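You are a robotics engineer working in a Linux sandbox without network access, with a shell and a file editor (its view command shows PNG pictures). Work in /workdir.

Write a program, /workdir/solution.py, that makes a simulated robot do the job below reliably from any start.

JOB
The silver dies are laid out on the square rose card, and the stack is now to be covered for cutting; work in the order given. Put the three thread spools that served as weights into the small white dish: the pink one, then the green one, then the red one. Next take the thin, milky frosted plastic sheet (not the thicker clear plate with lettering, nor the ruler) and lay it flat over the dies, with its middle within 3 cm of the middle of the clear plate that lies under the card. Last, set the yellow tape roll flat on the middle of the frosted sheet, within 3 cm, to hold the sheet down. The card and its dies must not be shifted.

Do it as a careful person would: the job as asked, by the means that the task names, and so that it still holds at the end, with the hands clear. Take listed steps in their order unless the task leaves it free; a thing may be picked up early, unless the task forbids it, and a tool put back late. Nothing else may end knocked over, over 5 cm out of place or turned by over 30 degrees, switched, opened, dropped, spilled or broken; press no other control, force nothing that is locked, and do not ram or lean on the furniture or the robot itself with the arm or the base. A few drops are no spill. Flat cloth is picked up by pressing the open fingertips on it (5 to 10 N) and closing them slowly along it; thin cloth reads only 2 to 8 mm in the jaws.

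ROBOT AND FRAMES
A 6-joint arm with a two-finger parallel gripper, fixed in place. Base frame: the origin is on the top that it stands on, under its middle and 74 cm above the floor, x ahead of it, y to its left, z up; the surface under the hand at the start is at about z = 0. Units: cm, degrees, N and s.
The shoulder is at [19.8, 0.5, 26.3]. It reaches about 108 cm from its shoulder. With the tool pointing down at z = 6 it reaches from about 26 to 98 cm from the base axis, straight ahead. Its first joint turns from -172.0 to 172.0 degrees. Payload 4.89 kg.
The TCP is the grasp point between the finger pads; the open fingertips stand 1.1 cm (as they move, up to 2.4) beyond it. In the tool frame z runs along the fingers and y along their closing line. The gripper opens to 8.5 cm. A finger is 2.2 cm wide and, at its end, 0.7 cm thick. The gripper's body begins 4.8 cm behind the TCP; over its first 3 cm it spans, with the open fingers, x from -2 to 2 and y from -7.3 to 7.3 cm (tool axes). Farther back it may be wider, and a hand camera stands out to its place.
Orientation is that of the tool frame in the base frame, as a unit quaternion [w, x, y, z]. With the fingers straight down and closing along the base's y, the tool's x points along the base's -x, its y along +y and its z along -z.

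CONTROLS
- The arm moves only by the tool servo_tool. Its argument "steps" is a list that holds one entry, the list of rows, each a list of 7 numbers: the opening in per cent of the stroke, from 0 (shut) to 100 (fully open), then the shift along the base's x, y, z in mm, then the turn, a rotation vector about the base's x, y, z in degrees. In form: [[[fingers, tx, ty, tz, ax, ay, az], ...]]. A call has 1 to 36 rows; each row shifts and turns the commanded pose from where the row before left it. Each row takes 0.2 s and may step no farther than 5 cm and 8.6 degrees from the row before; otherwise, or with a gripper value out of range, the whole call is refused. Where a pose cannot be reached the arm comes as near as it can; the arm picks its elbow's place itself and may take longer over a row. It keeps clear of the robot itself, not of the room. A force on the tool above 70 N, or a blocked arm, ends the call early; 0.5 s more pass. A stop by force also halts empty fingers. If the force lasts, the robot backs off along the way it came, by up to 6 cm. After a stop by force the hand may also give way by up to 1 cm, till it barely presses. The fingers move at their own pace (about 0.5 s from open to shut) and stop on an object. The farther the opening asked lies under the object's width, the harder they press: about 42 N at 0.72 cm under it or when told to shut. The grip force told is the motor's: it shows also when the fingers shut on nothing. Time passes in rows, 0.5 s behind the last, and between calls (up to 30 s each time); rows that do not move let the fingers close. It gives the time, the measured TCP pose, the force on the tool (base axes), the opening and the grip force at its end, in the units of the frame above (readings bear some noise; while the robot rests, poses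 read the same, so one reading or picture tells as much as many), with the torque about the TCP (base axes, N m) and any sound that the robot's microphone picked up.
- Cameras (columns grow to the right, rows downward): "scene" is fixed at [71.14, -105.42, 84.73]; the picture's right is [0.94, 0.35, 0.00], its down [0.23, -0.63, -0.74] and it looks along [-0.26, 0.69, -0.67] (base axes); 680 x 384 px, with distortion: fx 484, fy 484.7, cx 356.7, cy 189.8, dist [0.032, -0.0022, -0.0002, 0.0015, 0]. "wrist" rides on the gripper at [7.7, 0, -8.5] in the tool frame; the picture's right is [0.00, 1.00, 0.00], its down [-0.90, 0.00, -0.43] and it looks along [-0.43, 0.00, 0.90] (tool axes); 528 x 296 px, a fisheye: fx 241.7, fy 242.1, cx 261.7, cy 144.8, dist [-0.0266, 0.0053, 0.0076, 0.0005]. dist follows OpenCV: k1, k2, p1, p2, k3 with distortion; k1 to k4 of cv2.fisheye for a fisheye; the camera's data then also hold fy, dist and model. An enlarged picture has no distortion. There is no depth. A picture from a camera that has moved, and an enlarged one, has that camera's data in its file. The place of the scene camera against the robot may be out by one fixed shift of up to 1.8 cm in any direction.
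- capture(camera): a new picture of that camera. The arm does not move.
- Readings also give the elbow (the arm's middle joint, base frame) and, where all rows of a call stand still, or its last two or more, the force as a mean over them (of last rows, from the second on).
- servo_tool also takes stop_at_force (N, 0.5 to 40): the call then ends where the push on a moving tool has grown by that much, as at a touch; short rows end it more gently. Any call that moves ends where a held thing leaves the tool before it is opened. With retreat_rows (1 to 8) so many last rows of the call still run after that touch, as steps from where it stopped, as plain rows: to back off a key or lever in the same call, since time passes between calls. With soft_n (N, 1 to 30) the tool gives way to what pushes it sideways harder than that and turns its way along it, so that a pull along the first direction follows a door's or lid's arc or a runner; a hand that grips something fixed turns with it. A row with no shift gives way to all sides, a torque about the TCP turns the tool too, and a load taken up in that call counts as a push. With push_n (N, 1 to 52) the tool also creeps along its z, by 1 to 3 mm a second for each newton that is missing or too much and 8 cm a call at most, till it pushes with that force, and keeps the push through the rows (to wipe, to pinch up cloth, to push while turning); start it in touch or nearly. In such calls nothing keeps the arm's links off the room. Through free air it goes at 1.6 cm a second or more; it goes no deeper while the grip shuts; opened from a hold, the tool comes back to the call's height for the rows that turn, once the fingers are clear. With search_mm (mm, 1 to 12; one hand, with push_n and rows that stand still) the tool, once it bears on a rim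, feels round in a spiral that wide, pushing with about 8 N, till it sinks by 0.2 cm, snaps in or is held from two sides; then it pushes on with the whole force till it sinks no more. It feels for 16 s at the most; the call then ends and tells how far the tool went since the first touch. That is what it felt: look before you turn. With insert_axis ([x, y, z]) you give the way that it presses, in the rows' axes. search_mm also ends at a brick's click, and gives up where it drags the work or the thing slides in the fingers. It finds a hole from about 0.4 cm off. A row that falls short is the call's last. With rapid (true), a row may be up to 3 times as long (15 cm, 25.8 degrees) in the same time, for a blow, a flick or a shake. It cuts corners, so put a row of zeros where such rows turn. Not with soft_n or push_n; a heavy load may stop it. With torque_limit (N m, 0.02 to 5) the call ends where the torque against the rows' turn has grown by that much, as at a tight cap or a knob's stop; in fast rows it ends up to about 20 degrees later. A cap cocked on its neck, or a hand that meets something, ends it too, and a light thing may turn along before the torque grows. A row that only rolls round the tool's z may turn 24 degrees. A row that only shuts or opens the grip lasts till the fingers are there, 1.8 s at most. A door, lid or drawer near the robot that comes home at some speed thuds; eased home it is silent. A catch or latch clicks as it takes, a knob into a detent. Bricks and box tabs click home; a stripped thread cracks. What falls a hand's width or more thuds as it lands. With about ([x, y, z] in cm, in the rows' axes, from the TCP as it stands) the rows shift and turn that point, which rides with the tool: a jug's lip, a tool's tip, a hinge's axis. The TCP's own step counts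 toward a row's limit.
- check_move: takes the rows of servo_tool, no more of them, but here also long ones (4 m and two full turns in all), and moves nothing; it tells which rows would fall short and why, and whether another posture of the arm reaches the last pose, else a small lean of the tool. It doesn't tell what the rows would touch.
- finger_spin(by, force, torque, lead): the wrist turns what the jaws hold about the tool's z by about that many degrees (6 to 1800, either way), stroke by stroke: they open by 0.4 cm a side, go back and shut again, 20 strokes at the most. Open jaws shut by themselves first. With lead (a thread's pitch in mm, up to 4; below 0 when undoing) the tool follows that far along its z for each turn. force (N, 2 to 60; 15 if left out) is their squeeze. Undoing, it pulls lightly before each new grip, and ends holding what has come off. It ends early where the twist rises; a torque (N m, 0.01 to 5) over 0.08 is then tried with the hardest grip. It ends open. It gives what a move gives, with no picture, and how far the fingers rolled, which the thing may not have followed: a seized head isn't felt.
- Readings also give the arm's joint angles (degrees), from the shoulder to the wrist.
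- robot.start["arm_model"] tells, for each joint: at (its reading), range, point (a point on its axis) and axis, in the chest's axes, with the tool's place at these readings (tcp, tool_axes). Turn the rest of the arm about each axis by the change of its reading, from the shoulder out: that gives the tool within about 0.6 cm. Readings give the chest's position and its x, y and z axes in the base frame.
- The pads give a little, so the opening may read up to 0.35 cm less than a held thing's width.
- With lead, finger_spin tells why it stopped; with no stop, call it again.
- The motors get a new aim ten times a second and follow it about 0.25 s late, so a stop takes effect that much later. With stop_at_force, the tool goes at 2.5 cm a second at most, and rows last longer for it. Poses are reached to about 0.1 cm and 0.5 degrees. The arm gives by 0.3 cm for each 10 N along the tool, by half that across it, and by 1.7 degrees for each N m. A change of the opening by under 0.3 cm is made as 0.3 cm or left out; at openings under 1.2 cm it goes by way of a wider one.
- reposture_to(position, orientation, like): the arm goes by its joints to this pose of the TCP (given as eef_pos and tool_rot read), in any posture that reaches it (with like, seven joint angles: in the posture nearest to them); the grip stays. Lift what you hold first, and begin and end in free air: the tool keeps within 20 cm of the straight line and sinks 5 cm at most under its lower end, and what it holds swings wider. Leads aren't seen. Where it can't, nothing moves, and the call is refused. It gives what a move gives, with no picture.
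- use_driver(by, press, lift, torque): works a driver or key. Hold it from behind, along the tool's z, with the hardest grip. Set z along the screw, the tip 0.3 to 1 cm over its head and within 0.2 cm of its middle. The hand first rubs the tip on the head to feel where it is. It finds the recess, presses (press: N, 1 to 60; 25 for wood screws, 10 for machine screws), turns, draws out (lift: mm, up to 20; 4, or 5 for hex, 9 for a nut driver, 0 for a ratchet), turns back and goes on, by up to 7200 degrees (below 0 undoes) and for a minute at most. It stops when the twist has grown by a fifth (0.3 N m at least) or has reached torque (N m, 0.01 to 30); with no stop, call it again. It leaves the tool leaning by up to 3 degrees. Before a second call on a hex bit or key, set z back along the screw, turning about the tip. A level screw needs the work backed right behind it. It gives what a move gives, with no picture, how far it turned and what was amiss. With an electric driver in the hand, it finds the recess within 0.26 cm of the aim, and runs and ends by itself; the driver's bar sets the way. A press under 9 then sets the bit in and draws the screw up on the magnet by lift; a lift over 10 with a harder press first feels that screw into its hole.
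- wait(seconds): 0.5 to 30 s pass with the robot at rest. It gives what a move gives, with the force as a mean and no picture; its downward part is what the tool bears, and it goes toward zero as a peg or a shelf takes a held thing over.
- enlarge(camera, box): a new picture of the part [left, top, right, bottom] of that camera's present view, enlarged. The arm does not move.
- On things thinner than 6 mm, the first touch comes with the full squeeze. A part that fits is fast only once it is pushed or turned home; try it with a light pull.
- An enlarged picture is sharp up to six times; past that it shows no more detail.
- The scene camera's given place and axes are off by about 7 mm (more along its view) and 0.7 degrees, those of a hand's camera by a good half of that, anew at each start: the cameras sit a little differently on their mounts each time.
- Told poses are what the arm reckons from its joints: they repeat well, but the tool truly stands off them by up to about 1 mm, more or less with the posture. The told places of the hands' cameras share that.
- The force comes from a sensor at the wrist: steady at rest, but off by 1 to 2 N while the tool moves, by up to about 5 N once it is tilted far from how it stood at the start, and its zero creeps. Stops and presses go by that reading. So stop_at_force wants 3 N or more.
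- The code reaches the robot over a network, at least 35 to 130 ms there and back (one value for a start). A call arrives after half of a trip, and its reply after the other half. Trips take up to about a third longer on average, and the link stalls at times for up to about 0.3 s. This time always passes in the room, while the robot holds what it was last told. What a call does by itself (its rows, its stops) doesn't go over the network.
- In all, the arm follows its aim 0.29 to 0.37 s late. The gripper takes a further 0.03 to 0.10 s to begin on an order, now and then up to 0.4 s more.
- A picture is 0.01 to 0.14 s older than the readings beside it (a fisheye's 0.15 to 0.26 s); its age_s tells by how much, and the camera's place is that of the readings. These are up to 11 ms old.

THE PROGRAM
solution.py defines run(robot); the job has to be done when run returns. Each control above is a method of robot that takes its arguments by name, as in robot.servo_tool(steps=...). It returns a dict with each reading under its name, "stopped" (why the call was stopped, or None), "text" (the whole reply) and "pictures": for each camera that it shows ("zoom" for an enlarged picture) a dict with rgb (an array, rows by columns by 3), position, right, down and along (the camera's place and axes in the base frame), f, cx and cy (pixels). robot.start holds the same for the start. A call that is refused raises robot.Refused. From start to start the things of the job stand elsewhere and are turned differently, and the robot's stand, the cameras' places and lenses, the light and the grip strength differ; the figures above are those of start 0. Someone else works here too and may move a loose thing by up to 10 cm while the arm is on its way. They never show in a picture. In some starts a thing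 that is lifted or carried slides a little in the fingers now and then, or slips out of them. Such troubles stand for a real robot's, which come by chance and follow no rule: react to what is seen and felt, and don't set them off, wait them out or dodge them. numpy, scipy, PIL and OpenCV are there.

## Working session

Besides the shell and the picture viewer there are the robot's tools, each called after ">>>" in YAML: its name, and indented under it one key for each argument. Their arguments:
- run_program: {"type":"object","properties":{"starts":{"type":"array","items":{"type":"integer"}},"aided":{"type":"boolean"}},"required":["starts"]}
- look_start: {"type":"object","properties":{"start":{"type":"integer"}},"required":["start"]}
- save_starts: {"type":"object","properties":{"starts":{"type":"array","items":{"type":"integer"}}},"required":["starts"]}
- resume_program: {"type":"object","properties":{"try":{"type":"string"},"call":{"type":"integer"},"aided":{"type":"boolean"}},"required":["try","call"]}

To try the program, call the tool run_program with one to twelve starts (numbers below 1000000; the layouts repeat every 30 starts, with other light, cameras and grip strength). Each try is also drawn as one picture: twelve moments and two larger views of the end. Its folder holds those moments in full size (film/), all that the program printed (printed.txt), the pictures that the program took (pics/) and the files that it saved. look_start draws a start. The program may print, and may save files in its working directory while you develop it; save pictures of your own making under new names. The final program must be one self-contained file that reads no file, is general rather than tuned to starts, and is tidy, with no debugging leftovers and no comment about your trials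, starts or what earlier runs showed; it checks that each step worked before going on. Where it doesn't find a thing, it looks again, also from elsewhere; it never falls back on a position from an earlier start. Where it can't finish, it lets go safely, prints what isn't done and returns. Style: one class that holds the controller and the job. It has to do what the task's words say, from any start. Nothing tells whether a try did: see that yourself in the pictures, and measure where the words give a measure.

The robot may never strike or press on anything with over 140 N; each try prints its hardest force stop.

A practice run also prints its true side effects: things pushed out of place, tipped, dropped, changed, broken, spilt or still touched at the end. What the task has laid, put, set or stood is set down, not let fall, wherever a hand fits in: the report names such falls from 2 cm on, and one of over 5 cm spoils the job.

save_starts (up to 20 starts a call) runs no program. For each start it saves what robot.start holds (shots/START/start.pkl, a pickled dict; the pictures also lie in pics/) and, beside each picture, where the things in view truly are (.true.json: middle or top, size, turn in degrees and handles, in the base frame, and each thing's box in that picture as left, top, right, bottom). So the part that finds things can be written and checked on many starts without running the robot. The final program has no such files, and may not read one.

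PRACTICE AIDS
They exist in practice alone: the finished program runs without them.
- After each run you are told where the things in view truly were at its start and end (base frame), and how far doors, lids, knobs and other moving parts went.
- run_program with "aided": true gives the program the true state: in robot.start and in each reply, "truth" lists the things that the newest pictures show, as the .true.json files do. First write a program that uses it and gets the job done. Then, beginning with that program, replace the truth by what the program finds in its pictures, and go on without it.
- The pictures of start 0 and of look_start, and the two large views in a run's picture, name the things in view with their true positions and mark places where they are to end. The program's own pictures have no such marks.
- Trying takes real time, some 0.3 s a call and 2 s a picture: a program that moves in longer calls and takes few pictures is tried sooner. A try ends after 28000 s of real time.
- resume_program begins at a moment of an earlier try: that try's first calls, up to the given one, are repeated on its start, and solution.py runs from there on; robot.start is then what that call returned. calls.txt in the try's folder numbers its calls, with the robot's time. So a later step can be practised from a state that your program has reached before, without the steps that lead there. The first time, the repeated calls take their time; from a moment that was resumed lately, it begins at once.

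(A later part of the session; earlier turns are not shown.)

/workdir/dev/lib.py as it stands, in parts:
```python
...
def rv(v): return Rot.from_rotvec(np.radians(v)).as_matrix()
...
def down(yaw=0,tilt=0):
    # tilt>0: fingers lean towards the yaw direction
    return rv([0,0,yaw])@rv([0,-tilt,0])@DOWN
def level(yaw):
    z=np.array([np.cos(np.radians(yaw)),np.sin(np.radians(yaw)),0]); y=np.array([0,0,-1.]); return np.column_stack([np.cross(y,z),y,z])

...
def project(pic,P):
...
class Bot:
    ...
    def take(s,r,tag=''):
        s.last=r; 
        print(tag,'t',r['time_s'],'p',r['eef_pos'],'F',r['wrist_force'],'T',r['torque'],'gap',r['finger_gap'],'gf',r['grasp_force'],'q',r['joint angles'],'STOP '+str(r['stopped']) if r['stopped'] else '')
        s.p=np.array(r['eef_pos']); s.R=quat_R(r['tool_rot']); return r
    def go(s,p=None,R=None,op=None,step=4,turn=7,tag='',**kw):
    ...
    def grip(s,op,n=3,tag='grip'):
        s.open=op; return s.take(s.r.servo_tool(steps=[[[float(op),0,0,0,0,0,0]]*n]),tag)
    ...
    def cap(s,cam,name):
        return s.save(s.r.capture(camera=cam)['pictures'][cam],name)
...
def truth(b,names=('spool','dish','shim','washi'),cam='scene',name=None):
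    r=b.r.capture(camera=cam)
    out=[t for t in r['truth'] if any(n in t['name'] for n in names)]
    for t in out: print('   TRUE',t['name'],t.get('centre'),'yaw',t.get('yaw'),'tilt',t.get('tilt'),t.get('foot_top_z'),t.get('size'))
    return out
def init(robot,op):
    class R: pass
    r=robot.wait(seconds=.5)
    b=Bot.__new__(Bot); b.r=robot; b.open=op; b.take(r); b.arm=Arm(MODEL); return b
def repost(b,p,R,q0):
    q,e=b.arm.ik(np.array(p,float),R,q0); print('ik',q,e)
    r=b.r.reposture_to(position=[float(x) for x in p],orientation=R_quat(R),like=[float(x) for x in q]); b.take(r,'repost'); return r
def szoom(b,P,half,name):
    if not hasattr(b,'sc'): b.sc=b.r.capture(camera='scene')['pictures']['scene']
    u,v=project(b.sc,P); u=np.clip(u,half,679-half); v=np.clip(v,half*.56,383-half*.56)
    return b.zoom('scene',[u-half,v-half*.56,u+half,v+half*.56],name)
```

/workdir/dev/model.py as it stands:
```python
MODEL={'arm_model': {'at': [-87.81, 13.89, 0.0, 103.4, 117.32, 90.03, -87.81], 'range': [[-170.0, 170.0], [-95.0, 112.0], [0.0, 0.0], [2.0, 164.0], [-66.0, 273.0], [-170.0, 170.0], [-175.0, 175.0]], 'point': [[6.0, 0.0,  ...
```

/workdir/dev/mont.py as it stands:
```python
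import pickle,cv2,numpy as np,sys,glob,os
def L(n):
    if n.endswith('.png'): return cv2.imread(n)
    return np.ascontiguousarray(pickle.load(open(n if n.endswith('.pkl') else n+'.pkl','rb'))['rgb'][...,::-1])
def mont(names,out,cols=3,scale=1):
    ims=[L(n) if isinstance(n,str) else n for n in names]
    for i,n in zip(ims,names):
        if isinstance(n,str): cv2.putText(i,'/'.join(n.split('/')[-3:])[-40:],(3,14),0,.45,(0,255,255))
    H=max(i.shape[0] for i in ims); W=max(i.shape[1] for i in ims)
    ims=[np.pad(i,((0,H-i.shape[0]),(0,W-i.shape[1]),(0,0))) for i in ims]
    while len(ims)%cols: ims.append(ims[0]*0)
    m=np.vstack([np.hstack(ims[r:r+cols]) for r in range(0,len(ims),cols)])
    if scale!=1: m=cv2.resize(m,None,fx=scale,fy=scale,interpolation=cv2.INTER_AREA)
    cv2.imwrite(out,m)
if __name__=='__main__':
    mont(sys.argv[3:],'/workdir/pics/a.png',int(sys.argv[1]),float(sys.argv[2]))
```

>>> resume_program:
  try: "004_start0"
  call: 49
  aided: true

```text
start 0: the program ran to its end; ended at 93 s after 29 calls; force stops 0; side effects: none; picture: runs/005_start0/film.png
truly, at the start (base frame, cm): thread spool middle [62.7, -48.3, 2.8], turned 0.0 degrees; small white dish middle [66.6, -3.5, 1.8], turned -75.0 degrees; thread spool middle [69.1, -50.7, 2.8], turned 0.0 degrees; thread spool middle [66.3, -41.0, 2.8], turned 0.0 degrees; frosted plastic shim middle [22.6, -61.0, 0.0], turned 38.0 degrees; stack of plate, topper and dies top [64.9, -48.2, 0.7], turned -1.0 degrees; washi tape roll middle [88.3, -35.8, 0.8], turned 122.0 degrees; clear grid ruler middle [27.6, -36.5, 0.1], turned 113.0 degrees; smooth top plate middle [-5.5, -58.5, 0.2], turned 89.0 degrees; cutter power button middle [-19.4, -42.3,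 11.9], slid to -0.0 (shut 0.0, open 0.2)
truly, at the end (base frame, cm): thread spool middle [68.3, -3.6, 2.9], turned 17.0 degrees; small white dish middle [66.6, -3.5, 1.8], turned -75.0 degrees; thread spool middle [65.7, -2.2, 3.0], turned -38.0 degrees; thread spool middle [65.7, -5.0, 3.0], turned 81.0 degrees; frosted plastic shim middle [22.6, -61.0, 0.0], turned 38.0 degrees; stack of plate, topper and dies top [64.9, -48.2, 0.7], turned -1.0 degrees; washi tape roll middle [88.3, -35.8, 0.8], turned 122.0 degrees; brown non-stick liner middle [61.6, -47.6, 0.0], turned 0.0 degrees; rose spray die middle [62.9, -48.0, 0.6], turned -2.0 degrees; scored cutting plate middle [64.9, -48.2, 0.4], turned -1.0 degrees; pink rose topper card middle [64.9, -46.1, 0.6], turned -2.0 degrees; double rose die middle [60.7, -42.2, 0.6], turned -2.0 degrees; low-tack tape piece middle [59.1, -40.5, 0.6], turned 0.0 degrees; pink silicone mat middle [63.7, -44.2, 0.1], turned 0.0 degrees; rose and bud die middle [68.8, -50.6, 0.6], turned -2.0 degrees; rosebud die middle [69.8, -45.8, 0.6], turned -2.0 degrees
truly, parts that move: cutter power button slides from 0 (shut) to 2 (open) mm: -0 at the start, -0 to -0 on the way, -0 at the end
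 t 61.9 p [65.63, -5.24, 11.98] F [0.0, -0.5, -1.2] T [0.09, 0.01, -0.03] gap 3.6 gf 0.2 q [-17.8, 28.6, 0.0, 105.7, 134.2, 90.3, -77.7] 
 t 64.8 p [49.92, -39.98, 25.03] F [0.2, -0.4, -0.9] T [0.05, 0.05, -0.01] gap 3.91 gf 0.0 q [-55.4, 17.6, 0.0, 99.1, 116.7, 90.0, -55.3] 
ik [-111.12   75.5     0.     33.77   19.27   33.13   89.99] 3.5802049254992295e-14
repost t 68.6 p [14.01, -72.68, 13.99] F [2.4, 2.8, -1.8] T [0.02, -0.2, -0.24] gap 3.91 gf 0.0 q [-111.1, 75.8, 0.0, 33.3, 19.0, 33.3, 89.9] 
 t 75.2 p [14.01, -72.65, 0.07] F [1.9, 2.5, -2.1] T [0.06, -0.26, -0.23] gap 3.91 gf 0.0 q [-111.2, 89.7, 0.0, 25.1, 24.6, 33.0, 89.7] 
 t 77.7 p [17.05, -72.08, 0.08] F [2.4, 1.8, -1.3] T [-0.02, -0.09, -0.14] gap 3.91 gf 0.0 q [-109.2, 87.0, 0.0, 31.2, 27.9, 31.1, 89.7] STOP stopped in row 4: the force on the tool changed by as much as was asked; the commanded pose now lies on the row's line, as far along as the tool got
   TRUE frosted plastic shim [22.6, -61.0, 0.0] yaw 38.0 tilt 0 [0.0, 0.1] [15.5, 22.9, 0.1]
grip t 79.3 p [17.03, -72.09, 0.07] F [2.4, 2.3, -1.3] T [-0.02, -0.1, -0.19] gap 2.52 gf 0.0 q [-109.2, 87.0, 0.0, 31.3, 28.0, 31.1, 89.7] 
grip t 80.7 p [17.03, -72.09, 0.07] F [2.4, 2.4, -1.7] T [-0.02, -0.15, -0.22] gap 1.73 gf 0.1 q [-109.2, 87.0, 0.0, 31.2, 28.1, 31.2, 90.3] 
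grip t 82.0 p [17.03, -72.08, 0.07] F [2.1, 2.9, -1.4] T [-0.02, -0.12, -0.29] gap 1.01 gf 0.1 q [-109.2, 87.0, 0.0, 31.2, 28.1, 31.2, 90.3] 
grip t 83.4 p [17.03, -72.08, 0.07] F [2.4, 3.1, -1.4] T [-0.01, -0.11, -0.31] gap 0.0 gf 32.0 q [-109.2, 87.0, 0.0, 31.2, 28.1, 31.2, 90.3] 
   TRUE frosted plastic shim [22.6, -61.0, 0.0] yaw 38.0 tilt 0 [0.0, 0.1] [15.5, 22.9, 0.1]
 t 86.9 p [21.68, -71.06, 3.97] F [2.0, 2.0, -2.2] T [0.05, -0.26, -0.15] gap 0.0 gf 32.6 q [-106.1, 79.2, 0.0, 42.0, 31.2, 28.0, 89.7] 
   TRUE frosted plastic shim [22.6, -61.0, 0.0] yaw 38.0 tilt 0 [0.0, 0.1] [15.5, 22.9, 0.1]
 t 90.0 p [23.95, -63.98, 9.93] F [1.9, 2.2, -1.9] T [0.04, -0.19, -0.19] gap 0.0 gf 32.8 q [-105.9, 63.3, 0.0, 67.1, 40.5, 27.7, 90.2] 
   TRUE frosted plastic shim [22.6, -61.0, 0.0] yaw 38.0 tilt 0 [0.0, 0.1] [15.5, 22.9, 0.1]
ik [-79.38  45.97   0.   103.72  59.7  -37.62  90.01] 3.9403832588413286e-14
repost t 92.5 p [49.98, -58.0, 12.01] F [1.3, 2.8, -1.0] T [-0.1, -0.09, -0.36] gap 0.0 gf 32.6 q [-79.4, 45.9, 0.0, 103.9, 60.1, -37.9, 90.1] 
   TRUE frosted plastic shim [22.6, -61.0, 0.0] yaw 38.0 tilt 0 [0.0, 0.1] [15.5, 22.9, 0.1]
```

```bash
cd /workdir/runs/005_start0; python3 ../../dev/mont.py 3 1 s0 s1 w0 s2 w1 s3; cat calls.txt | tail -30
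```

```text
49 60.8 s servo_tool
50 61.9 s wait
51 64.8 s servo_tool
52 68.6 s reposture_to
53 68.7 s capture
54 68.8 s enlarge
55 75.2 s servo_tool
56 75.3 s capture
57 75.4 s enlarge
58 77.7 s servo_tool
59 77.8 s capture
60 77.9 s enlarge
61 78.0 s capture
62 79.3 s servo_tool
63 80.7 s servo_tool
64 82.0 s servo_tool
65 83.4 s servo_tool
66 83.5 s capture
67 83.6 s enlarge
68 86.9 s servo_tool
69 87.0 s capture
70 87.2 s capture
71 87.3 s enlarge
72 90.0 s servo_tool
73 90.1 s capture
74 90.2 s enlarge
75 92.5 s reposture_to
76 92.6 s capture
77 92.7 s enlarge
78 92.8 s capture
```

View /workdir/pics/a.png

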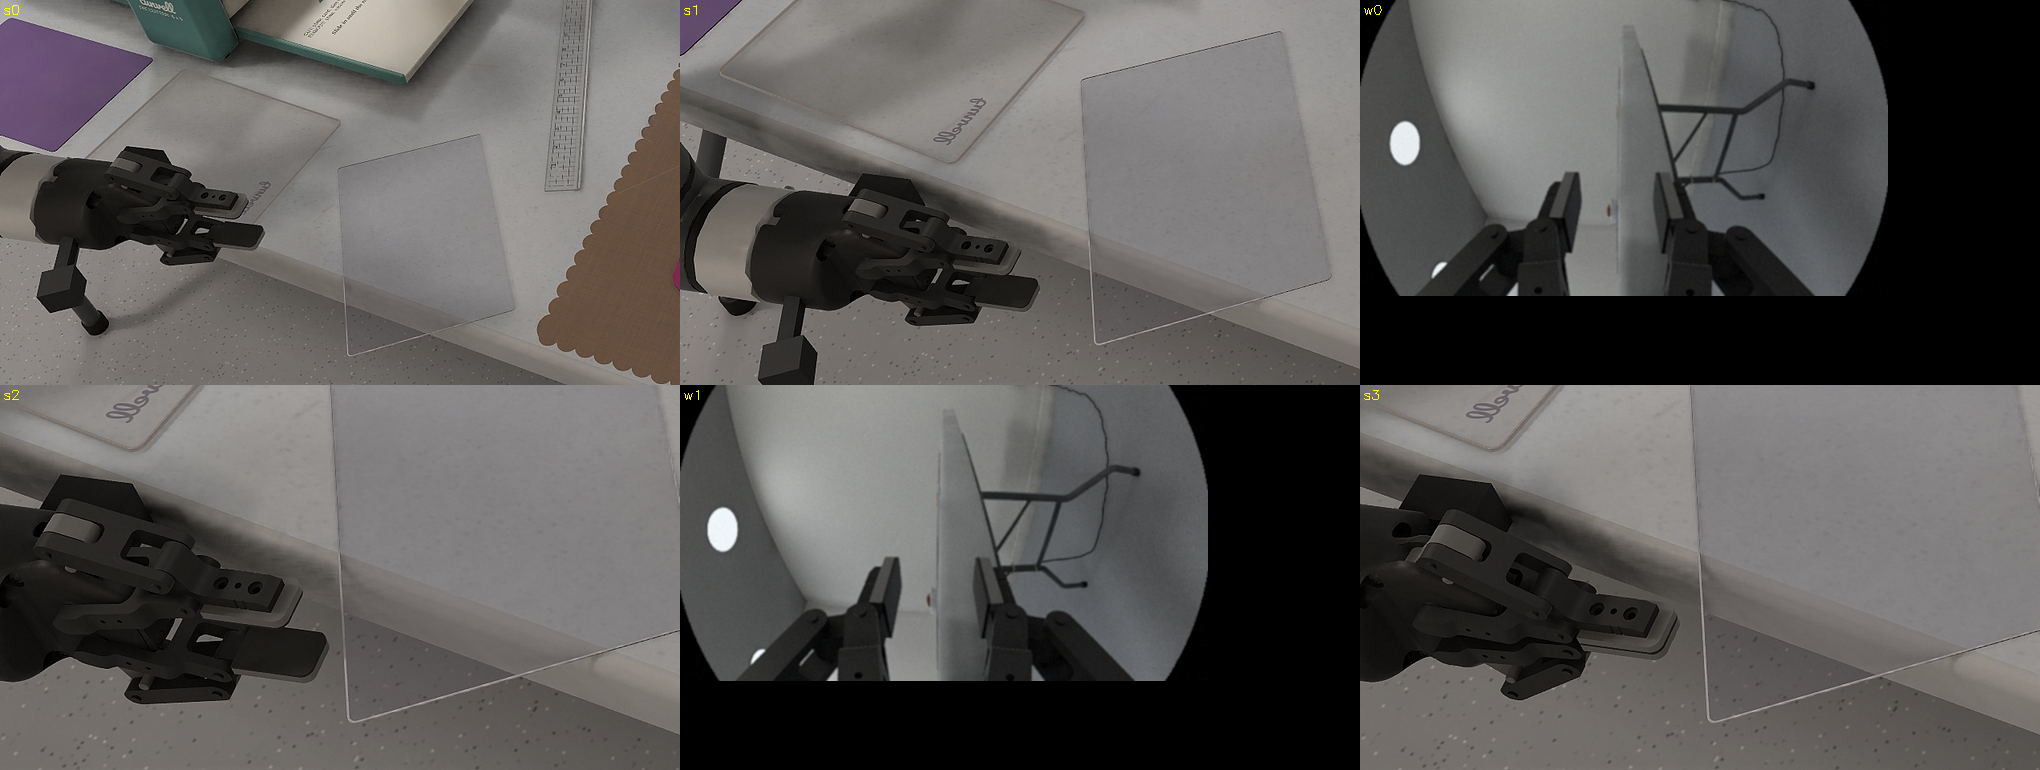

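```bash
cd /workdir/dev; cat > e4.py <<'E'
def run(robot):
    b=init(robot,42)
    sc=robot.capture(camera='scene')['pictures']['scene']
    P=np.array([55,-62,30.]); v=P-sc['position']; v/=np.linalg.norm(v)
    # tool y along the view, then tool x along the view
    z=np.array([0,0,-1.]); z=z-v*(z@v); z/=np.linalg.norm(z)
    b.go([50,-50,30],down(0),op=45)
    R=np.column_stack([np.cross(v,z),v,z])
    b.go(P,R); szoom(b,P-7*z,150,'side45')
    b.grip(0); szoom(b,P-7*z,150,'side0')
    R=np.column_stack([v,np.cross(z,v),z])
    b.go(P,R); szoom(b,P-7*z,150,'front0')
    b.grip(60); szoom(b,P-7*z,150,'front60')
E
cat lib.py model.py e4.py > ../solution.py
```

```text
(no output)
```

>>> resume_program:
  try: "004_start0"
  call: 49

```text
start 0: the program ran to its end; ended at 75 s after 12 calls; force stops 0; side effects: none; picture: runs/006_start0/film.png
truly, at the start (base frame, cm): thread spool middle [62.7, -48.3, 2.8], turned 0.0 degrees; small white dish middle [66.6, -3.5, 1.8], turned -75.0 degrees; thread spool middle [69.1, -50.7, 2.8], turned 0.0 degrees; thread spool middle [66.3, -41.0, 2.8], turned 0.0 degrees; frosted plastic shim middle [22.6, -61.0, 0.0], turned 38.0 degrees; stack of plate, topper and dies top [64.9, -48.2, 0.7], turned -1.0 degrees; washi tape roll middle [88.3, -35.8, 0.8], turned 122.0 degrees; clear grid ruler middle [27.6, -36.5, 0.1], turned 113.0 degrees; smooth top plate middle [-5.5, -58.5, 0.2], turned 89.0 degrees; cutter power button middle [-19.4, -42.3, 11.9], slid to -0.0 (shut 0.0, open 0.2)
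truly, at the end (base frame, cm): thread spool middle [68.3, -3.6, 2.9], turned 17.0 degrees; small white dish middle [66.6, -3.5, 1.8], turned -75.0 degrees; thread spool middle [65.7, -2.2, 3.0], turned -38.0 degrees; thread spool middle [65.7, -5.0, 3.0], turned 81.0 degrees; frosted plastic shim middle [22.6, -61.0, 0.0], turned 38.0 degrees; stack of plate, topper and dies top [64.9, -48.2, 0.7], turned -1.0 degrees; washi tape roll middle [88.3, -35.8, 0.8], turned 122.0 degrees; rose spray die middle [62.9, -48.0, 0.6], turned -2.0 degrees; brown non-stick liner middle [61.6, -47.6, 0.0], turned 0.0 degrees; scored cutting plate middle [64.9, -48.2, 0.4], turned -1.0 degrees; rose and bud die middle [68.8, -50.6, 0.6], turned -2.0 degrees; pink rose topper card middle [64.9, -46.1, 0.6], turned -2.0 degrees; pink silicone mat middle [63.7, -44.2, 0.1], turned 0.0 degrees; double rose die middle [60.7, -42.2, 0.6], turned -2.0 degrees; rosebud die middle [69.8, -45.8, 0.6], turned -2.0 degrees; low-tack tape piece middle [59.1, -40.5, 0.6], turned 0.0 degrees
truly, parts that move: cutter power button slides from 0 (shut) to 2 (open) mm: -0 at the start, -0 to -0 on the way, -0 at the end
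 t 61.9 p [65.63, -5.24, 11.98] F [0.0, -0.5, -1.2] T [0.09, 0.01, -0.03] gap 3.6 gf 0.2 q [-17.8, 28.6, 0.0, 105.7, 134.2, 90.3, -77.7] 
 t 65.5 p [49.98, -49.9, 30.1] F [0.0, 0.0, -0.5] T [0.02, 0.01, 0.0] gap 3.91 gf 0.0 q [-60.3, 24.2, 0.0, 81.7, 105.9, 89.8, -60.3] 
 t 67.9 p [55.07, -62.01, 30.0] F [0.4, 1.5, 0.9] T [-0.06, 0.09, -0.04] gap 3.91 gf 0.0 q [-58.9, 32.5, 0.0, 95.4, 177.3, 98.3, -82.9] 
grip t 69.6 p [55.06, -62.01, 29.99] F [0.6, 1.4, 0.7] T [-0.08, 0.1, -0.05] gap 0.0 gf 32.5 q [-58.9, 32.6, 0.0, 95.5, 177.5, 98.2, -82.9] 
 t 73.1 p [55.07, -62.01, 30.0] F [0.2, 1.2, 1.1] T [-0.01, 0.09, -0.04] gap 0.0 gf 32.6 q [-58.9, 32.5, 0.0, 95.4, 177.1, 98.1, 6.8] 
grip t 75.0 p [55.07, -62.01, 30.0] F [0.2, 1.0, 1.0] T [0.0, 0.09, -0.02] gap 5.11 gf 0.1 q [-58.9, 32.5, 0.0, 95.4, 177.1, 98.1, 6.7]
```

```bash
cd /workdir/dev; python3 - <<'E'
from lib import *
import glob
d=sorted(glob.glob('../runs/*'))[-1]+'/'
g=[]
for n in ('side45','side0','front0','front60'):
    p=pickle.load(open(d+n+'.pkl','rb'))
    ys=np.arange(-10,10,.04); zs=np.arange(-20,4,.04); Y,Z=np.meshgrid(ys,zs)
    P=p['tcp']+(np.stack([0*Y,Y,Z],-1) if 'front' in n else np.stack([Y,0*Y,Z],-1))@p['R'].T
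    uv=project(p,P).astype(np.float32); im=cv2.remap(p['rgb'],uv[...,0],uv[...,1],1); im=(255*(im/255.)**.6).astype(np.uint8)
    for k in range(0,600,50): cv2.line(im,(k,0),(k,600),(0,255,0) if k==250 else (0,120,0)); cv2.line(im,(0,k),(600,k),(0,255,0) if k==500 else (0,120,0))
    g.append(im)
cv2.imwrite('../pics/a.png',np.hstack(g)[...,::-1])
E
```

```text
(no output)
```

View /workdir/pics/a.png

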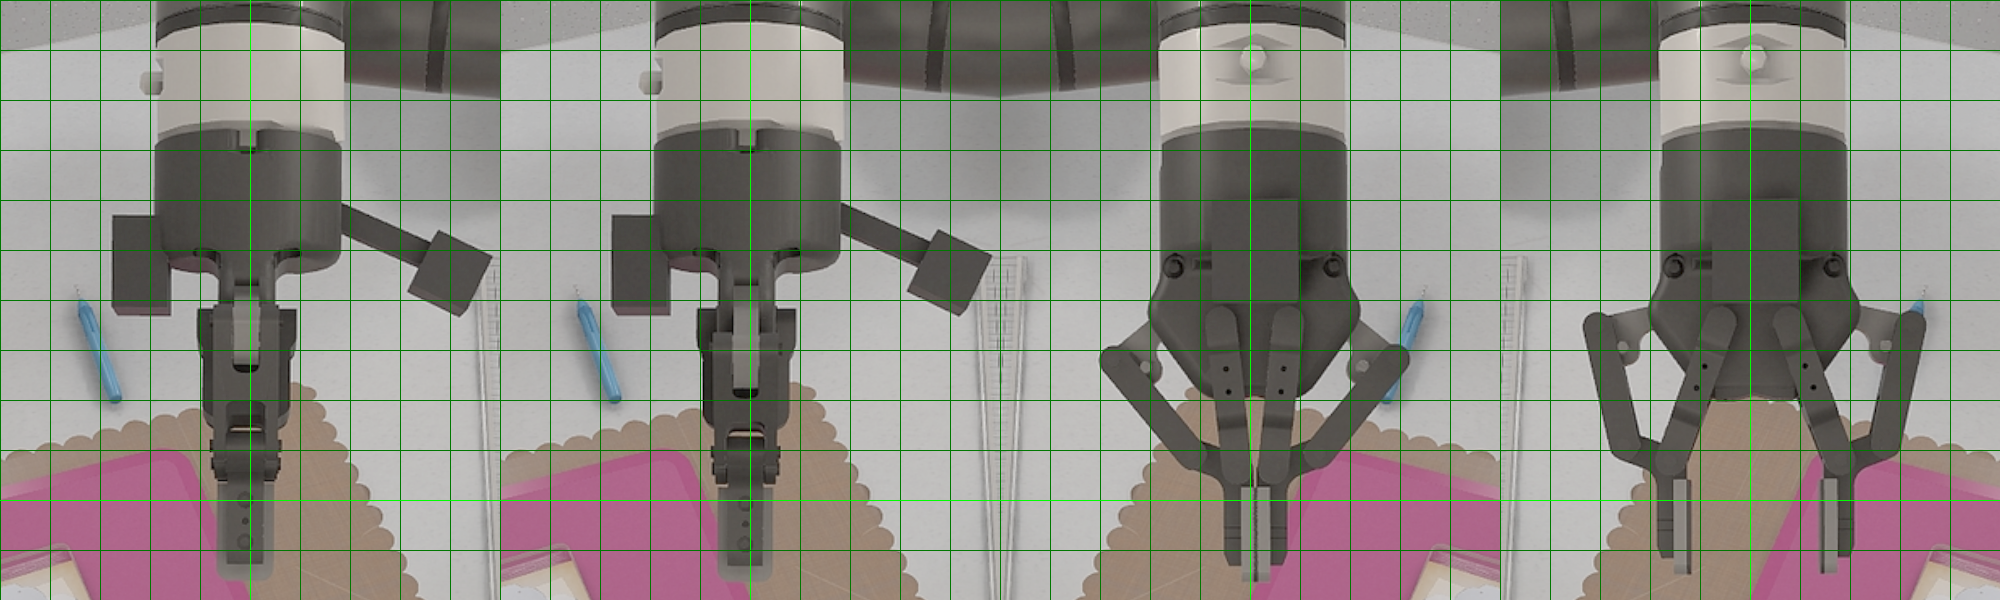

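```bash
cd /workdir/dev; cat > e3.py <<'E'
def run(robot):
    b=init(robot,42)
    b.go([50,-40,25],down(0),op=45)
    R=level(16)
    repost(b,[15,-72.3,14],R,[-104,70,0,40,30,25,90])
    b.go([15,-72.3,0.05],R,step=2,stop_at_force=8)
    b.go([21.9,-72.1,0.05],R,step=1,stop_at_force=5)
    szoom(b,[20,-70,0],80,'s2')
    truth(b,['shim'])
    for op in (20,0): b.grip(op,2)
    truth(b,['shim'])
    szoom(b,[20,-70,0],80,'s3')
    b.cap('wrist','w1')
    b.go([21.9,-72.1,4],R,step=.5)
    truth(b,['shim'])
    b.cap('wrist','w2')
    szoom(b,[20,-66,4],100,'s4')
    b.go([24,-64,10],R,step=1)
    truth(b,['shim'])
    szoom(b,[24,-60,10],120,'s5')
    repost(b,[50,-58,12],level(-23),[-70,46,0,95,51,-44,90])
    truth(b,['shim'])
    szoom(b,[50,-55,10],170,'s6')
    b.cap('wrist','w3')
E
cat lib.py model.py e3.py > ../solution.py
```

```text
(no output)
```

>>> resume_program:
  try: "004_start0"
  call: 49
  aided: true

```text
start 0: the program ran to its end; ended at 90 s after 24 calls; force stops 0; side effects: frosted shim is still touched; picture: runs/007_start0/film.png
truly, at the start (base frame, cm): thread spool middle [62.7, -48.3, 2.8], turned 0.0 degrees; small white dish middle [66.6, -3.5, 1.8], turned -75.0 degrees; thread spool middle [69.1, -50.7, 2.8], turned 0.0 degrees; thread spool middle [66.3, -41.0, 2.8], turned 0.0 degrees; frosted plastic shim middle [22.6, -61.0, 0.0], turned 38.0 degrees; stack of plate, topper and dies top [64.9, -48.2, 0.7], turned -1.0 degrees; washi tape roll middle [88.3, -35.8, 0.8], turned 122.0 degrees; clear grid ruler middle [27.6, -36.5, 0.1], turned 113.0 degrees; smooth top plate middle [-5.5, -58.5, 0.2], turned 89.0 degrees; cutter power button middle [-19.4, -42.3, 11.9], slid to -0.0 (shut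 0.0, open 0.2)
truly, at the end (base frame, cm): thread spool middle [68.3, -3.6, 2.9], turned 17.0 degrees; small white dish middle [66.6, -3.5, 1.8], turned -75.0 degrees; thread spool middle [65.7, -2.2, 3.0], turned -38.0 degrees; thread spool middle [65.7, -5.0, 3.0], turned 81.0 degrees; frosted plastic shim middle [57.6, -49.8, 12.0], turned -1.0 degrees; stack of plate, topper and dies top [64.9, -48.2, 0.7], turned -1.0 degrees; washi tape roll middle [88.3, -35.8, 0.8], turned 122.0 degrees; brown non-stick liner middle [61.6, -47.6, 0.0], turned 0.0 degrees; rose spray die middle [62.9, -48.0, 0.6], turned -2.0 degrees; scored cutting plate middle [64.9, -48.2, 0.4], turned -1.0 degrees; pink rose topper card middle [64.9, -46.1, 0.6], turned -2.0 degrees; double rose die middle [60.7, -42.2, 0.6], turned -2.0 degrees; low-tack tape piece middle [59.1, -40.5, 0.6], turned 0.0 degrees; pink silicone mat middle [63.7, -44.2, 0.1], turned 0.0 degrees; rose and bud die middle [68.8, -50.6, 0.6], turned -2.0 degrees; rosebud die middle [69.8, -45.8, 0.6], turned -2.0 degrees
truly, parts that move: cutter power button slides from 0 (shut) to 2 (open) mm: -0 at the start, -0 to -0 on the way, -0 at the end
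 t 61.9 p [65.63, -5.24, 11.98] F [0.0, -0.5, -1.2] T [0.09, 0.01, -0.03] gap 3.6 gf 0.2 q [-17.8, 28.6, 0.0, 105.7, 134.2, 90.3, -77.7] 
 t 64.8 p [49.92, -39.98, 25.03] F [0.2, -0.4, -0.9] T [0.05, 0.05, -0.01] gap 3.91 gf 0.0 q [-55.4, 17.6, 0.0, 99.1, 116.7, 90.0, -55.3] 
ik [-109.85   77.89    0.     28.73   16.62   35.85   89.99] 3.4982176795562395e-12
repost t 68.6 p [15.0, -72.31, 13.99] F [2.6, 2.6, -2.1] T [0.05, -0.23, -0.18] gap 3.91 gf 0.0 q [-109.8, 77.9, 0.0, 28.7, 16.6, 35.8, 89.9] 
 t 75.0 p [14.99, -72.29, 0.05] F [1.8, 2.4, -1.7] T [0.04, -0.18, -0.19] gap 3.91 gf 0.0 q [-109.9, 93.3, 0.0, 17.2, 20.6, 35.9, 90.3] 
 t 78.5 p [21.92, -72.11, 0.08] F [1.9, 3.2, -2.4] T [0.04, -0.28, -0.33] gap 3.91 gf 0.0 q [-105.1, 89.4, 0.0, 25.8, 25.2, 31.1, 90.3] 
   TRUE frosted plastic shim [22.6, -61.0, 0.0] yaw 38.0 tilt 0 [0.0, 0.1] [15.5, 22.9, 0.1]
grip t 80.2 p [21.92, -72.12, 0.07] F [1.7, 3.0, -2.5] T [0.07, -0.27, -0.31] gap 1.73 gf 0.1 q [-105.1, 89.4, 0.0, 25.7, 25.2, 31.1, 89.8] 
grip t 81.5 p [21.92, -72.12, 0.09] F [2.2, 2.9, -0.8] T [0.12, -0.2, -0.3] gap 0.07 gf 34.1 q [-105.1, 89.4, 0.0, 25.7, 25.1, 31.1, 89.9] 
   TRUE frosted plastic shim [22.6, -61.0, 0.0] yaw 38.0 tilt 0 [0.0, 0.1] [15.5, 22.9, 0.1]
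 t 84.2 p [21.93, -72.1, 3.93] F [1.7, 2.7, -2.4] T [0.04, -0.22, -0.25] gap 0.07 gf 33.5 q [-105.1, 84.6, 0.0, 30.1, 24.8, 31.1, 90.3] 
   TRUE frosted plastic shim [22.6, -60.9, 4.0] yaw 38.0 tilt 0 [3.9, 4.0] [15.5, 22.9, 0.1]
 t 87.5 p [24.06, -63.94, 10.04] F [1.7, 2.2, -2.7] T [0.05, -0.25, -0.18] gap 0.07 gf 33.8 q [-105.1, 65.2, 0.0, 62.7, 37.9, 31.1, 90.0] 
   TRUE frosted plastic shim [24.8, -52.8, 10.0] yaw 38.0 tilt 0 [9.9, 10.0] [15.5, 22.9, 0.1]
ik [-80.47  46.77   0.   101.7   58.48 -32.53  90.01] 2.871663969493485e-14
repost t 89.9 p [50.04, -57.98, 11.99] F [1.4, 1.6, -1.0] T [-0.1, -0.04, -0.21] gap 0.07 gf 33.7 q [-80.5, 46.8, 0.0, 101.7, 58.5, -32.5, 90.1] 
   TRUE frosted plastic shim [57.6, -49.8, 12.0] yaw -1.0 tilt 0 [11.9, 12.0] [15.5, 22.9, 0.1]
```

```bash
cd /workdir/runs/007_start0; python3 ../../dev/mont.py 3 1 s2 s3 w1 s4 w2 s5 s6 w3; cat calls.txt | tail -26
```

```text
48 59.2 s servo_tool
49 60.8 s servo_tool
50 61.9 s wait
51 64.8 s servo_tool
52 68.6 s reposture_to
53 75.0 s servo_tool
54 78.5 s servo_tool
55 78.6 s capture
56 78.7 s enlarge
57 78.8 s capture
58 80.2 s servo_tool
59 81.5 s servo_tool
60 81.6 s capture
61 81.7 s enlarge
62 81.8 s capture
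63 84.2 s servo_tool
64 84.3 s capture
65 84.4 s capture
66 84.5 s enlarge
67 87.5 s servo_tool
68 87.5 s capture
69 87.7 s enlarge
70 89.9 s reposture_to
71 90.0 s capture
72 90.1 s enlarge
73 90.2 s capture
```

View /workdir/pics/a.png

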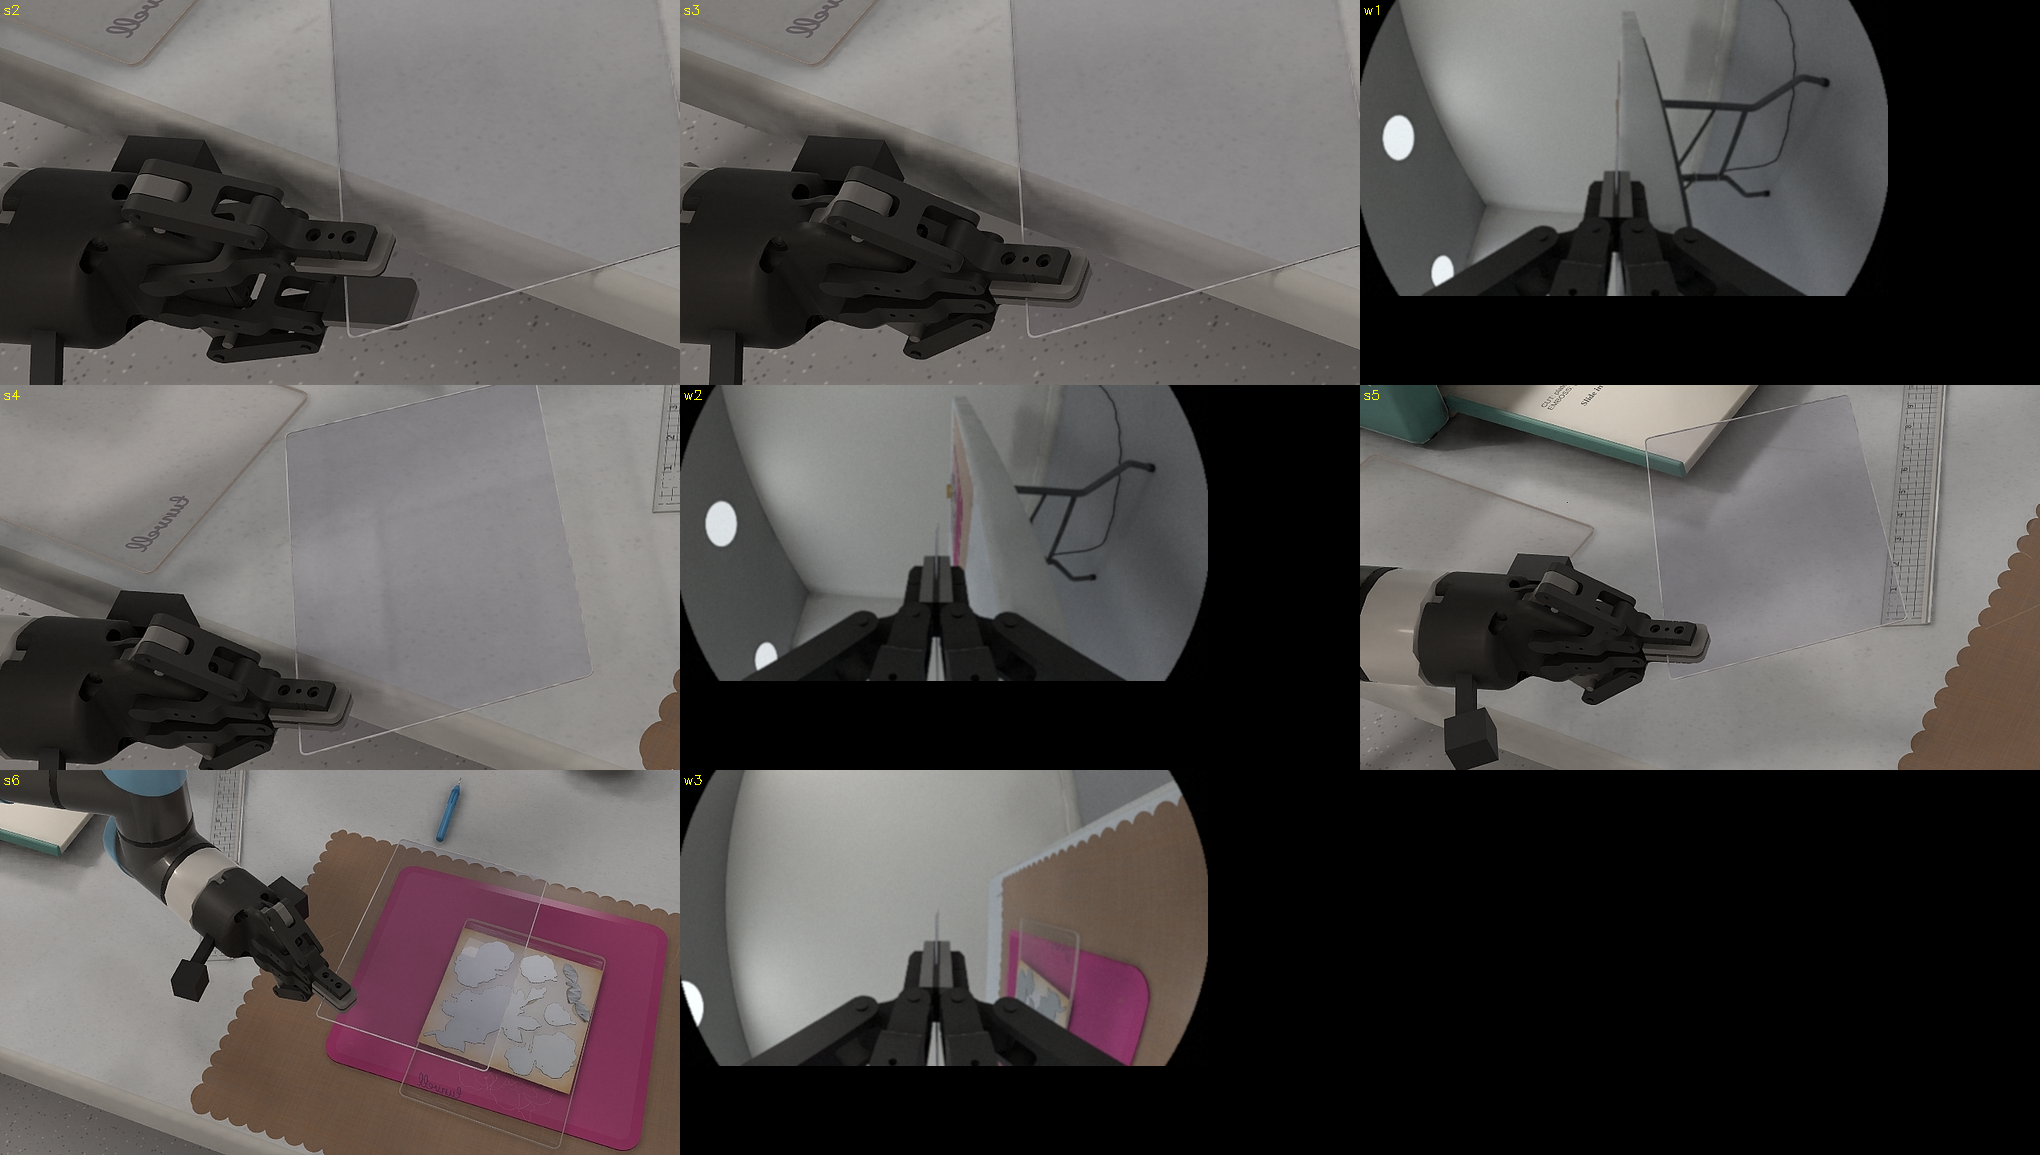

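```bash
cd /workdir/dev; cat >> lib.py <<'E'
def tipz(g): return 2.4-5.7*(1-np.sqrt(1-((g/2-.55)/5.7)**2))
def path(b,poses,tag='path',**kw):
    rows=[]; p,R=b.p,b.R
    for p2,R2,op in poses:
        rows.append([float(op),*map(float,(p2-p)*10),*map(float,np.degrees(Rot.from_matrix(R2@R.T).as_rotvec()))]); p,R=p2,R2; b.open=op
    while rows:
        r=b.take(b.r.servo_tool(steps=[rows[:36]],**kw),tag); rows=rows[36:]
        if r['stopped']: break
    return r
E
cat > e5.py <<'E'
BETA=50
def run(robot):
    b=init(robot,0)
    ALL=['shim','die','card','plate']
    c=np.array([57.6,-49.8,12.0]); yaw=-1.
    n=np.array([np.cos(np.radians(yaw)),np.sin(np.radians(yaw)),0]); m=np.cross([0,0,1],n)
    R0=level(-23); off=c-b.p; off[2]=0       # tcp -> centre, level
    goal=np.array([64.9,-48.2,0.7])
    far=goal+7.75*n
    def held(theta,lift):
        Q=rv(m*theta); return far+[0,0,lift]+Q@(-7.75*n-off),Q@R0
    b.go(*held(18,4),step=1.5,turn=2)
    b.go(*held(18,.2),step=.5,stop_at_force=4)
    b.go(*held(18,.2))
    truth(b,['shim']); szoom(b,[60,-52,3],110,'s0')
    # contact point: the near edge, at the TCP's place along it
    along=-off@m; e_tool=R0.T@(off-7.75*n+along*m); print('edge in tool',e_tool)
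    def rest(theta,beta,g,slide=0):
        e=far+rv(m*theta)@(-15.5*n)+along*m
        R=rv(m*beta)@R0
        loc=e_tool+[0,g/2,tipz(g)-tipz(0)]+slide*(R0.T@n)
        return e-R@loc,R,g/8.5*100
    path(b,[rest(17,18,1.5)]*2)
    truth(b,['shim']); szoom(b,[60,-52,3],110,'s1')
    path(b,[rest(17-3*t,18+(BETA-18)*t*.5,1.5+3.5*t) for t in np.linspace(0,1,11)[1:]])
    truth(b,['shim']); szoom(b,[60,-52,3],110,'s2')
    path(b,[rest(14-2.5*t,(BETA+18)/2+(BETA-18)*t*.5,5) for t in np.linspace(0,1,9)[1:]],stop_at_force=6)
    truth(b,['shim']); szoom(b,[60,-52,3],110,'s3')
    p=b.p.copy()
    for k in range(3):
        b.go(p-n*(k+1)*1.0,step=.2)
        truth(b,['shim']); szoom(b,[60,-52,3],110,f's4{k}')
    b.go(p-n*5+[0,0,1],step=.5)
    b.go(p-n*6+[0,0,12],step=2)
    truth(b,ALL); szoom(b,[63,-50,1],80,'s5')
E
cat lib.py model.py e5.py > ../solution.py
```

```text
(no output)
```

>>> resume_program:
  try: "007_start0"
  call: 70
  aided: true

```text
start 0: the program ran to its end; ended at 114 s after 29 calls; force stops 0; side effects: none; picture: runs/008_start0/film.png
truly, at the start (base frame, cm): thread spool middle [62.7, -48.3, 2.8], turned 0.0 degrees; small white dish middle [66.6, -3.5, 1.8], turned -75.0 degrees; thread spool middle [69.1, -50.7, 2.8], turned 0.0 degrees; thread spool middle [66.3, -41.0, 2.8], turned 0.0 degrees; frosted plastic shim middle [22.6, -61.0, 0.0], turned 38.0 degrees; stack of plate, topper and dies top [64.9, -48.2, 0.7], turned -1.0 degrees; washi tape roll middle [88.3, -35.8, 0.8], turned 122.0 degrees; clear grid ruler middle [27.6, -36.5, 0.1], turned 113.0 degrees; smooth top plate middle [-5.5, -58.5, 0.2], turned 89.0 degrees; cutter power button middle [-19.4, -42.3, 11.9], slid to -0.0 (shut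 0.0, open 0.2)
truly, at the end (base frame, cm): thread spool middle [68.3, -3.6, 2.9], turned 17.0 degrees; small white dish middle [66.6, -3.5, 1.8], turned -75.0 degrees; thread spool middle [65.7, -2.2, 3.0], turned -38.0 degrees; thread spool middle [65.7, -5.0, 3.0], turned 81.0 degrees; frosted plastic shim middle [67.1, -48.9, 0.7], turned 0.0 degrees; stack of plate, topper and dies top [64.9, -48.2, 0.7], turned -1.0 degrees; washi tape roll middle [88.3, -35.8, 0.8], turned 122.0 degrees; rose spray die middle [62.9, -48.0, 0.6], turned -2.0 degrees; brown non-stick liner middle [61.6, -47.6, 0.0], turned 0.0 degrees; scored cutting plate middle [64.9, -48.2, 0.4], turned -1.0 degrees; pink rose topper card middle [64.9, -46.1, 0.6], turned -2.0 degrees; double rose die middle [60.7, -42.2, 0.6], turned -2.0 degrees; pink silicone mat middle [63.7, -44.2, 0.1], turned 0.0 degrees; rose and bud die middle [68.8, -50.6, 0.6], turned -2.0 degrees; low-tack tape piece middle [59.1, -40.5, 0.6], turned 0.0 degrees; rosebud die middle [69.8, -45.8, 0.6], turned -2.0 degrees
truly, parts that move: cutter power button slides from 0 (shut) to 2 (open) mm: -0 at the start, -0 to -0 on the way, -0 at the end
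  TRUE frosted plastic shim [65.3, -48.2, 3.2] yaw -1.0 tilt 18 [0.7, 5.6] [15.5, 22.9, 0.1]
edge in tool [ 0.12  0.   -0.3 ]
path t 98.5 p [58.14, -56.38, 5.88] F [1.0, 2.3, -1.3] T [-0.16, -0.06, -0.27] gap 1.49 gf 0.3 q [-70.3, 52.3, 0.0, 88.2, 27.2, -46.2, 66.4] 
   TRUE frosted plastic shim [65.2, -48.2, 2.9] yaw -1.0 tilt 17 [0.6, 5.2] [15.5, 22.9, 0.1]
path t 101.5 p [59.33, -56.53, 6.19] F [0.0, 1.6, 0.1] T [-0.13, 0.09, -0.15] gap 5.04 gf 0.4 q [-66.8, 52.5, 0.0, 78.3, 2.2, -56.5, 52.2] 
   TRUE frosted plastic shim [66.2, -48.7, 2.1] yaw -4.0 tilt 13 [0.2, 4.0] [15.5, 22.9, 0.1]
path t 104.0 p [59.69, -56.62, 4.93] F [0.3, 1.1, 0.0] T [-0.12, 0.06, -0.07] gap 5.04 gf 0.2 q [-62.8, 55.5, 0.0, 68.2, -15.5, -69.5, 44.0] 
   TRUE frosted plastic shim [67.1, -48.9, 0.7] yaw 0.0 tilt 0 [0.6, 0.8] [15.5, 22.9, 0.1]
 t 106.0 p [58.66, -56.61, 4.95] F [0.4, 1.7, -0.2] T [-0.19, 0.03, -0.12] gap 5.04 gf 0.1 q [-63.6, 54.7, 0.0, 69.8, -14.9, -69.2, 43.2] 
   TRUE frosted plastic shim [67.1, -48.9, 0.7] yaw 0.0 tilt 0 [0.6, 0.8] [15.5, 22.9, 0.1]
 t 108.0 p [57.75, -56.63, 4.9] F [1.0, 1.2, -0.2] T [-0.15, 0.09, -0.14] gap 5.04 gf 0.1 q [-64.4, 54.2, 0.0, 71.1, -14.4, -68.6, 42.5] 
   TRUE frosted plastic shim [67.1, -48.9, 0.7] yaw 0.0 tilt 0 [0.6, 0.8] [15.5, 22.9, 0.1]
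 t 110.2 p [56.63, -56.6, 4.95] F [0.6, 1.8, 0.0] T [-0.17, 0.09, -0.14] gap 5.04 gf 0.0 q [-65.4, 53.3, 0.0, 72.7, -13.9, -68.0, 41.7] 
   TRUE frosted plastic shim [67.1, -48.9, 0.7] yaw 0.0 tilt 0 [0.6, 0.8] [15.5, 22.9, 0.1]
 t 112.2 p [54.66, -56.53, 5.97] F [0.6, 1.5, -0.9] T [-0.2, 0.03, -0.13] gap 5.04 gf 0.1 q [-67.2, 51.2, 0.0, 75.5, -13.8, -66.9, 40.3] 
 t 114.2 p [53.71, -56.48, 16.89] F [0.3, 1.8, 0.2] T [-0.19, 0.09, -0.14] gap 5.04 gf 0.1 q [-68.0, 42.6, 0.0, 73.4, -24.9, -66.3, 39.5] 
   TRUE frosted plastic shim [67.1, -48.9, 0.7] yaw 0.0 tilt 0 [0.6, 0.8] [15.5, 22.9, 0.1]
   TRUE stack of plate, topper and dies None yaw -1.0 tilt None None [16.0, 23.4]
   TRUE rose spray die [62.9, -48.0, 0.6] yaw -2.0 tilt 0 [0.6, 0.7] [10.6, 10.6, 0.1]
   TRUE scored cutting plate [64.9, -48.2, 0.4] yaw -1.0 tilt 0 [0.2, 0.5] [15.5, 22.9, 0.3]
   TRUE pink rose topper card [64.9, -46.1, 0.6] yaw -2.0 tilt 0 [0.5, 0.6] [15.2, 15.2, 0.0]
   TRUE double rose die [60.7, -42.2, 0.6] yaw -2.0 tilt 0 [0.6, 0.7] [5.8, 6.8, 0.1]
   TRUE rose and bud die [68.8, -50.6, 0.6] yaw -2.0 tilt 0 [0.6, 0.7] [6.5, 6.1, 0.1]
   TRUE rosebud die [69.8, -45.8, 0.6] yaw -2.0 tilt 0 [0.6, 0.7] [3.2, 2.8, 0.1]
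```

```bash
cd /workdir/runs/008_start0; python3 ../../dev/mont.py 3 1 s0 s1 s2 s3 s40 s41 s42 s5; cat calls.txt | tail -3
```

```text
97 114.2 s servo_tool
98 114.3 s capture
99 114.4 s enlarge
```

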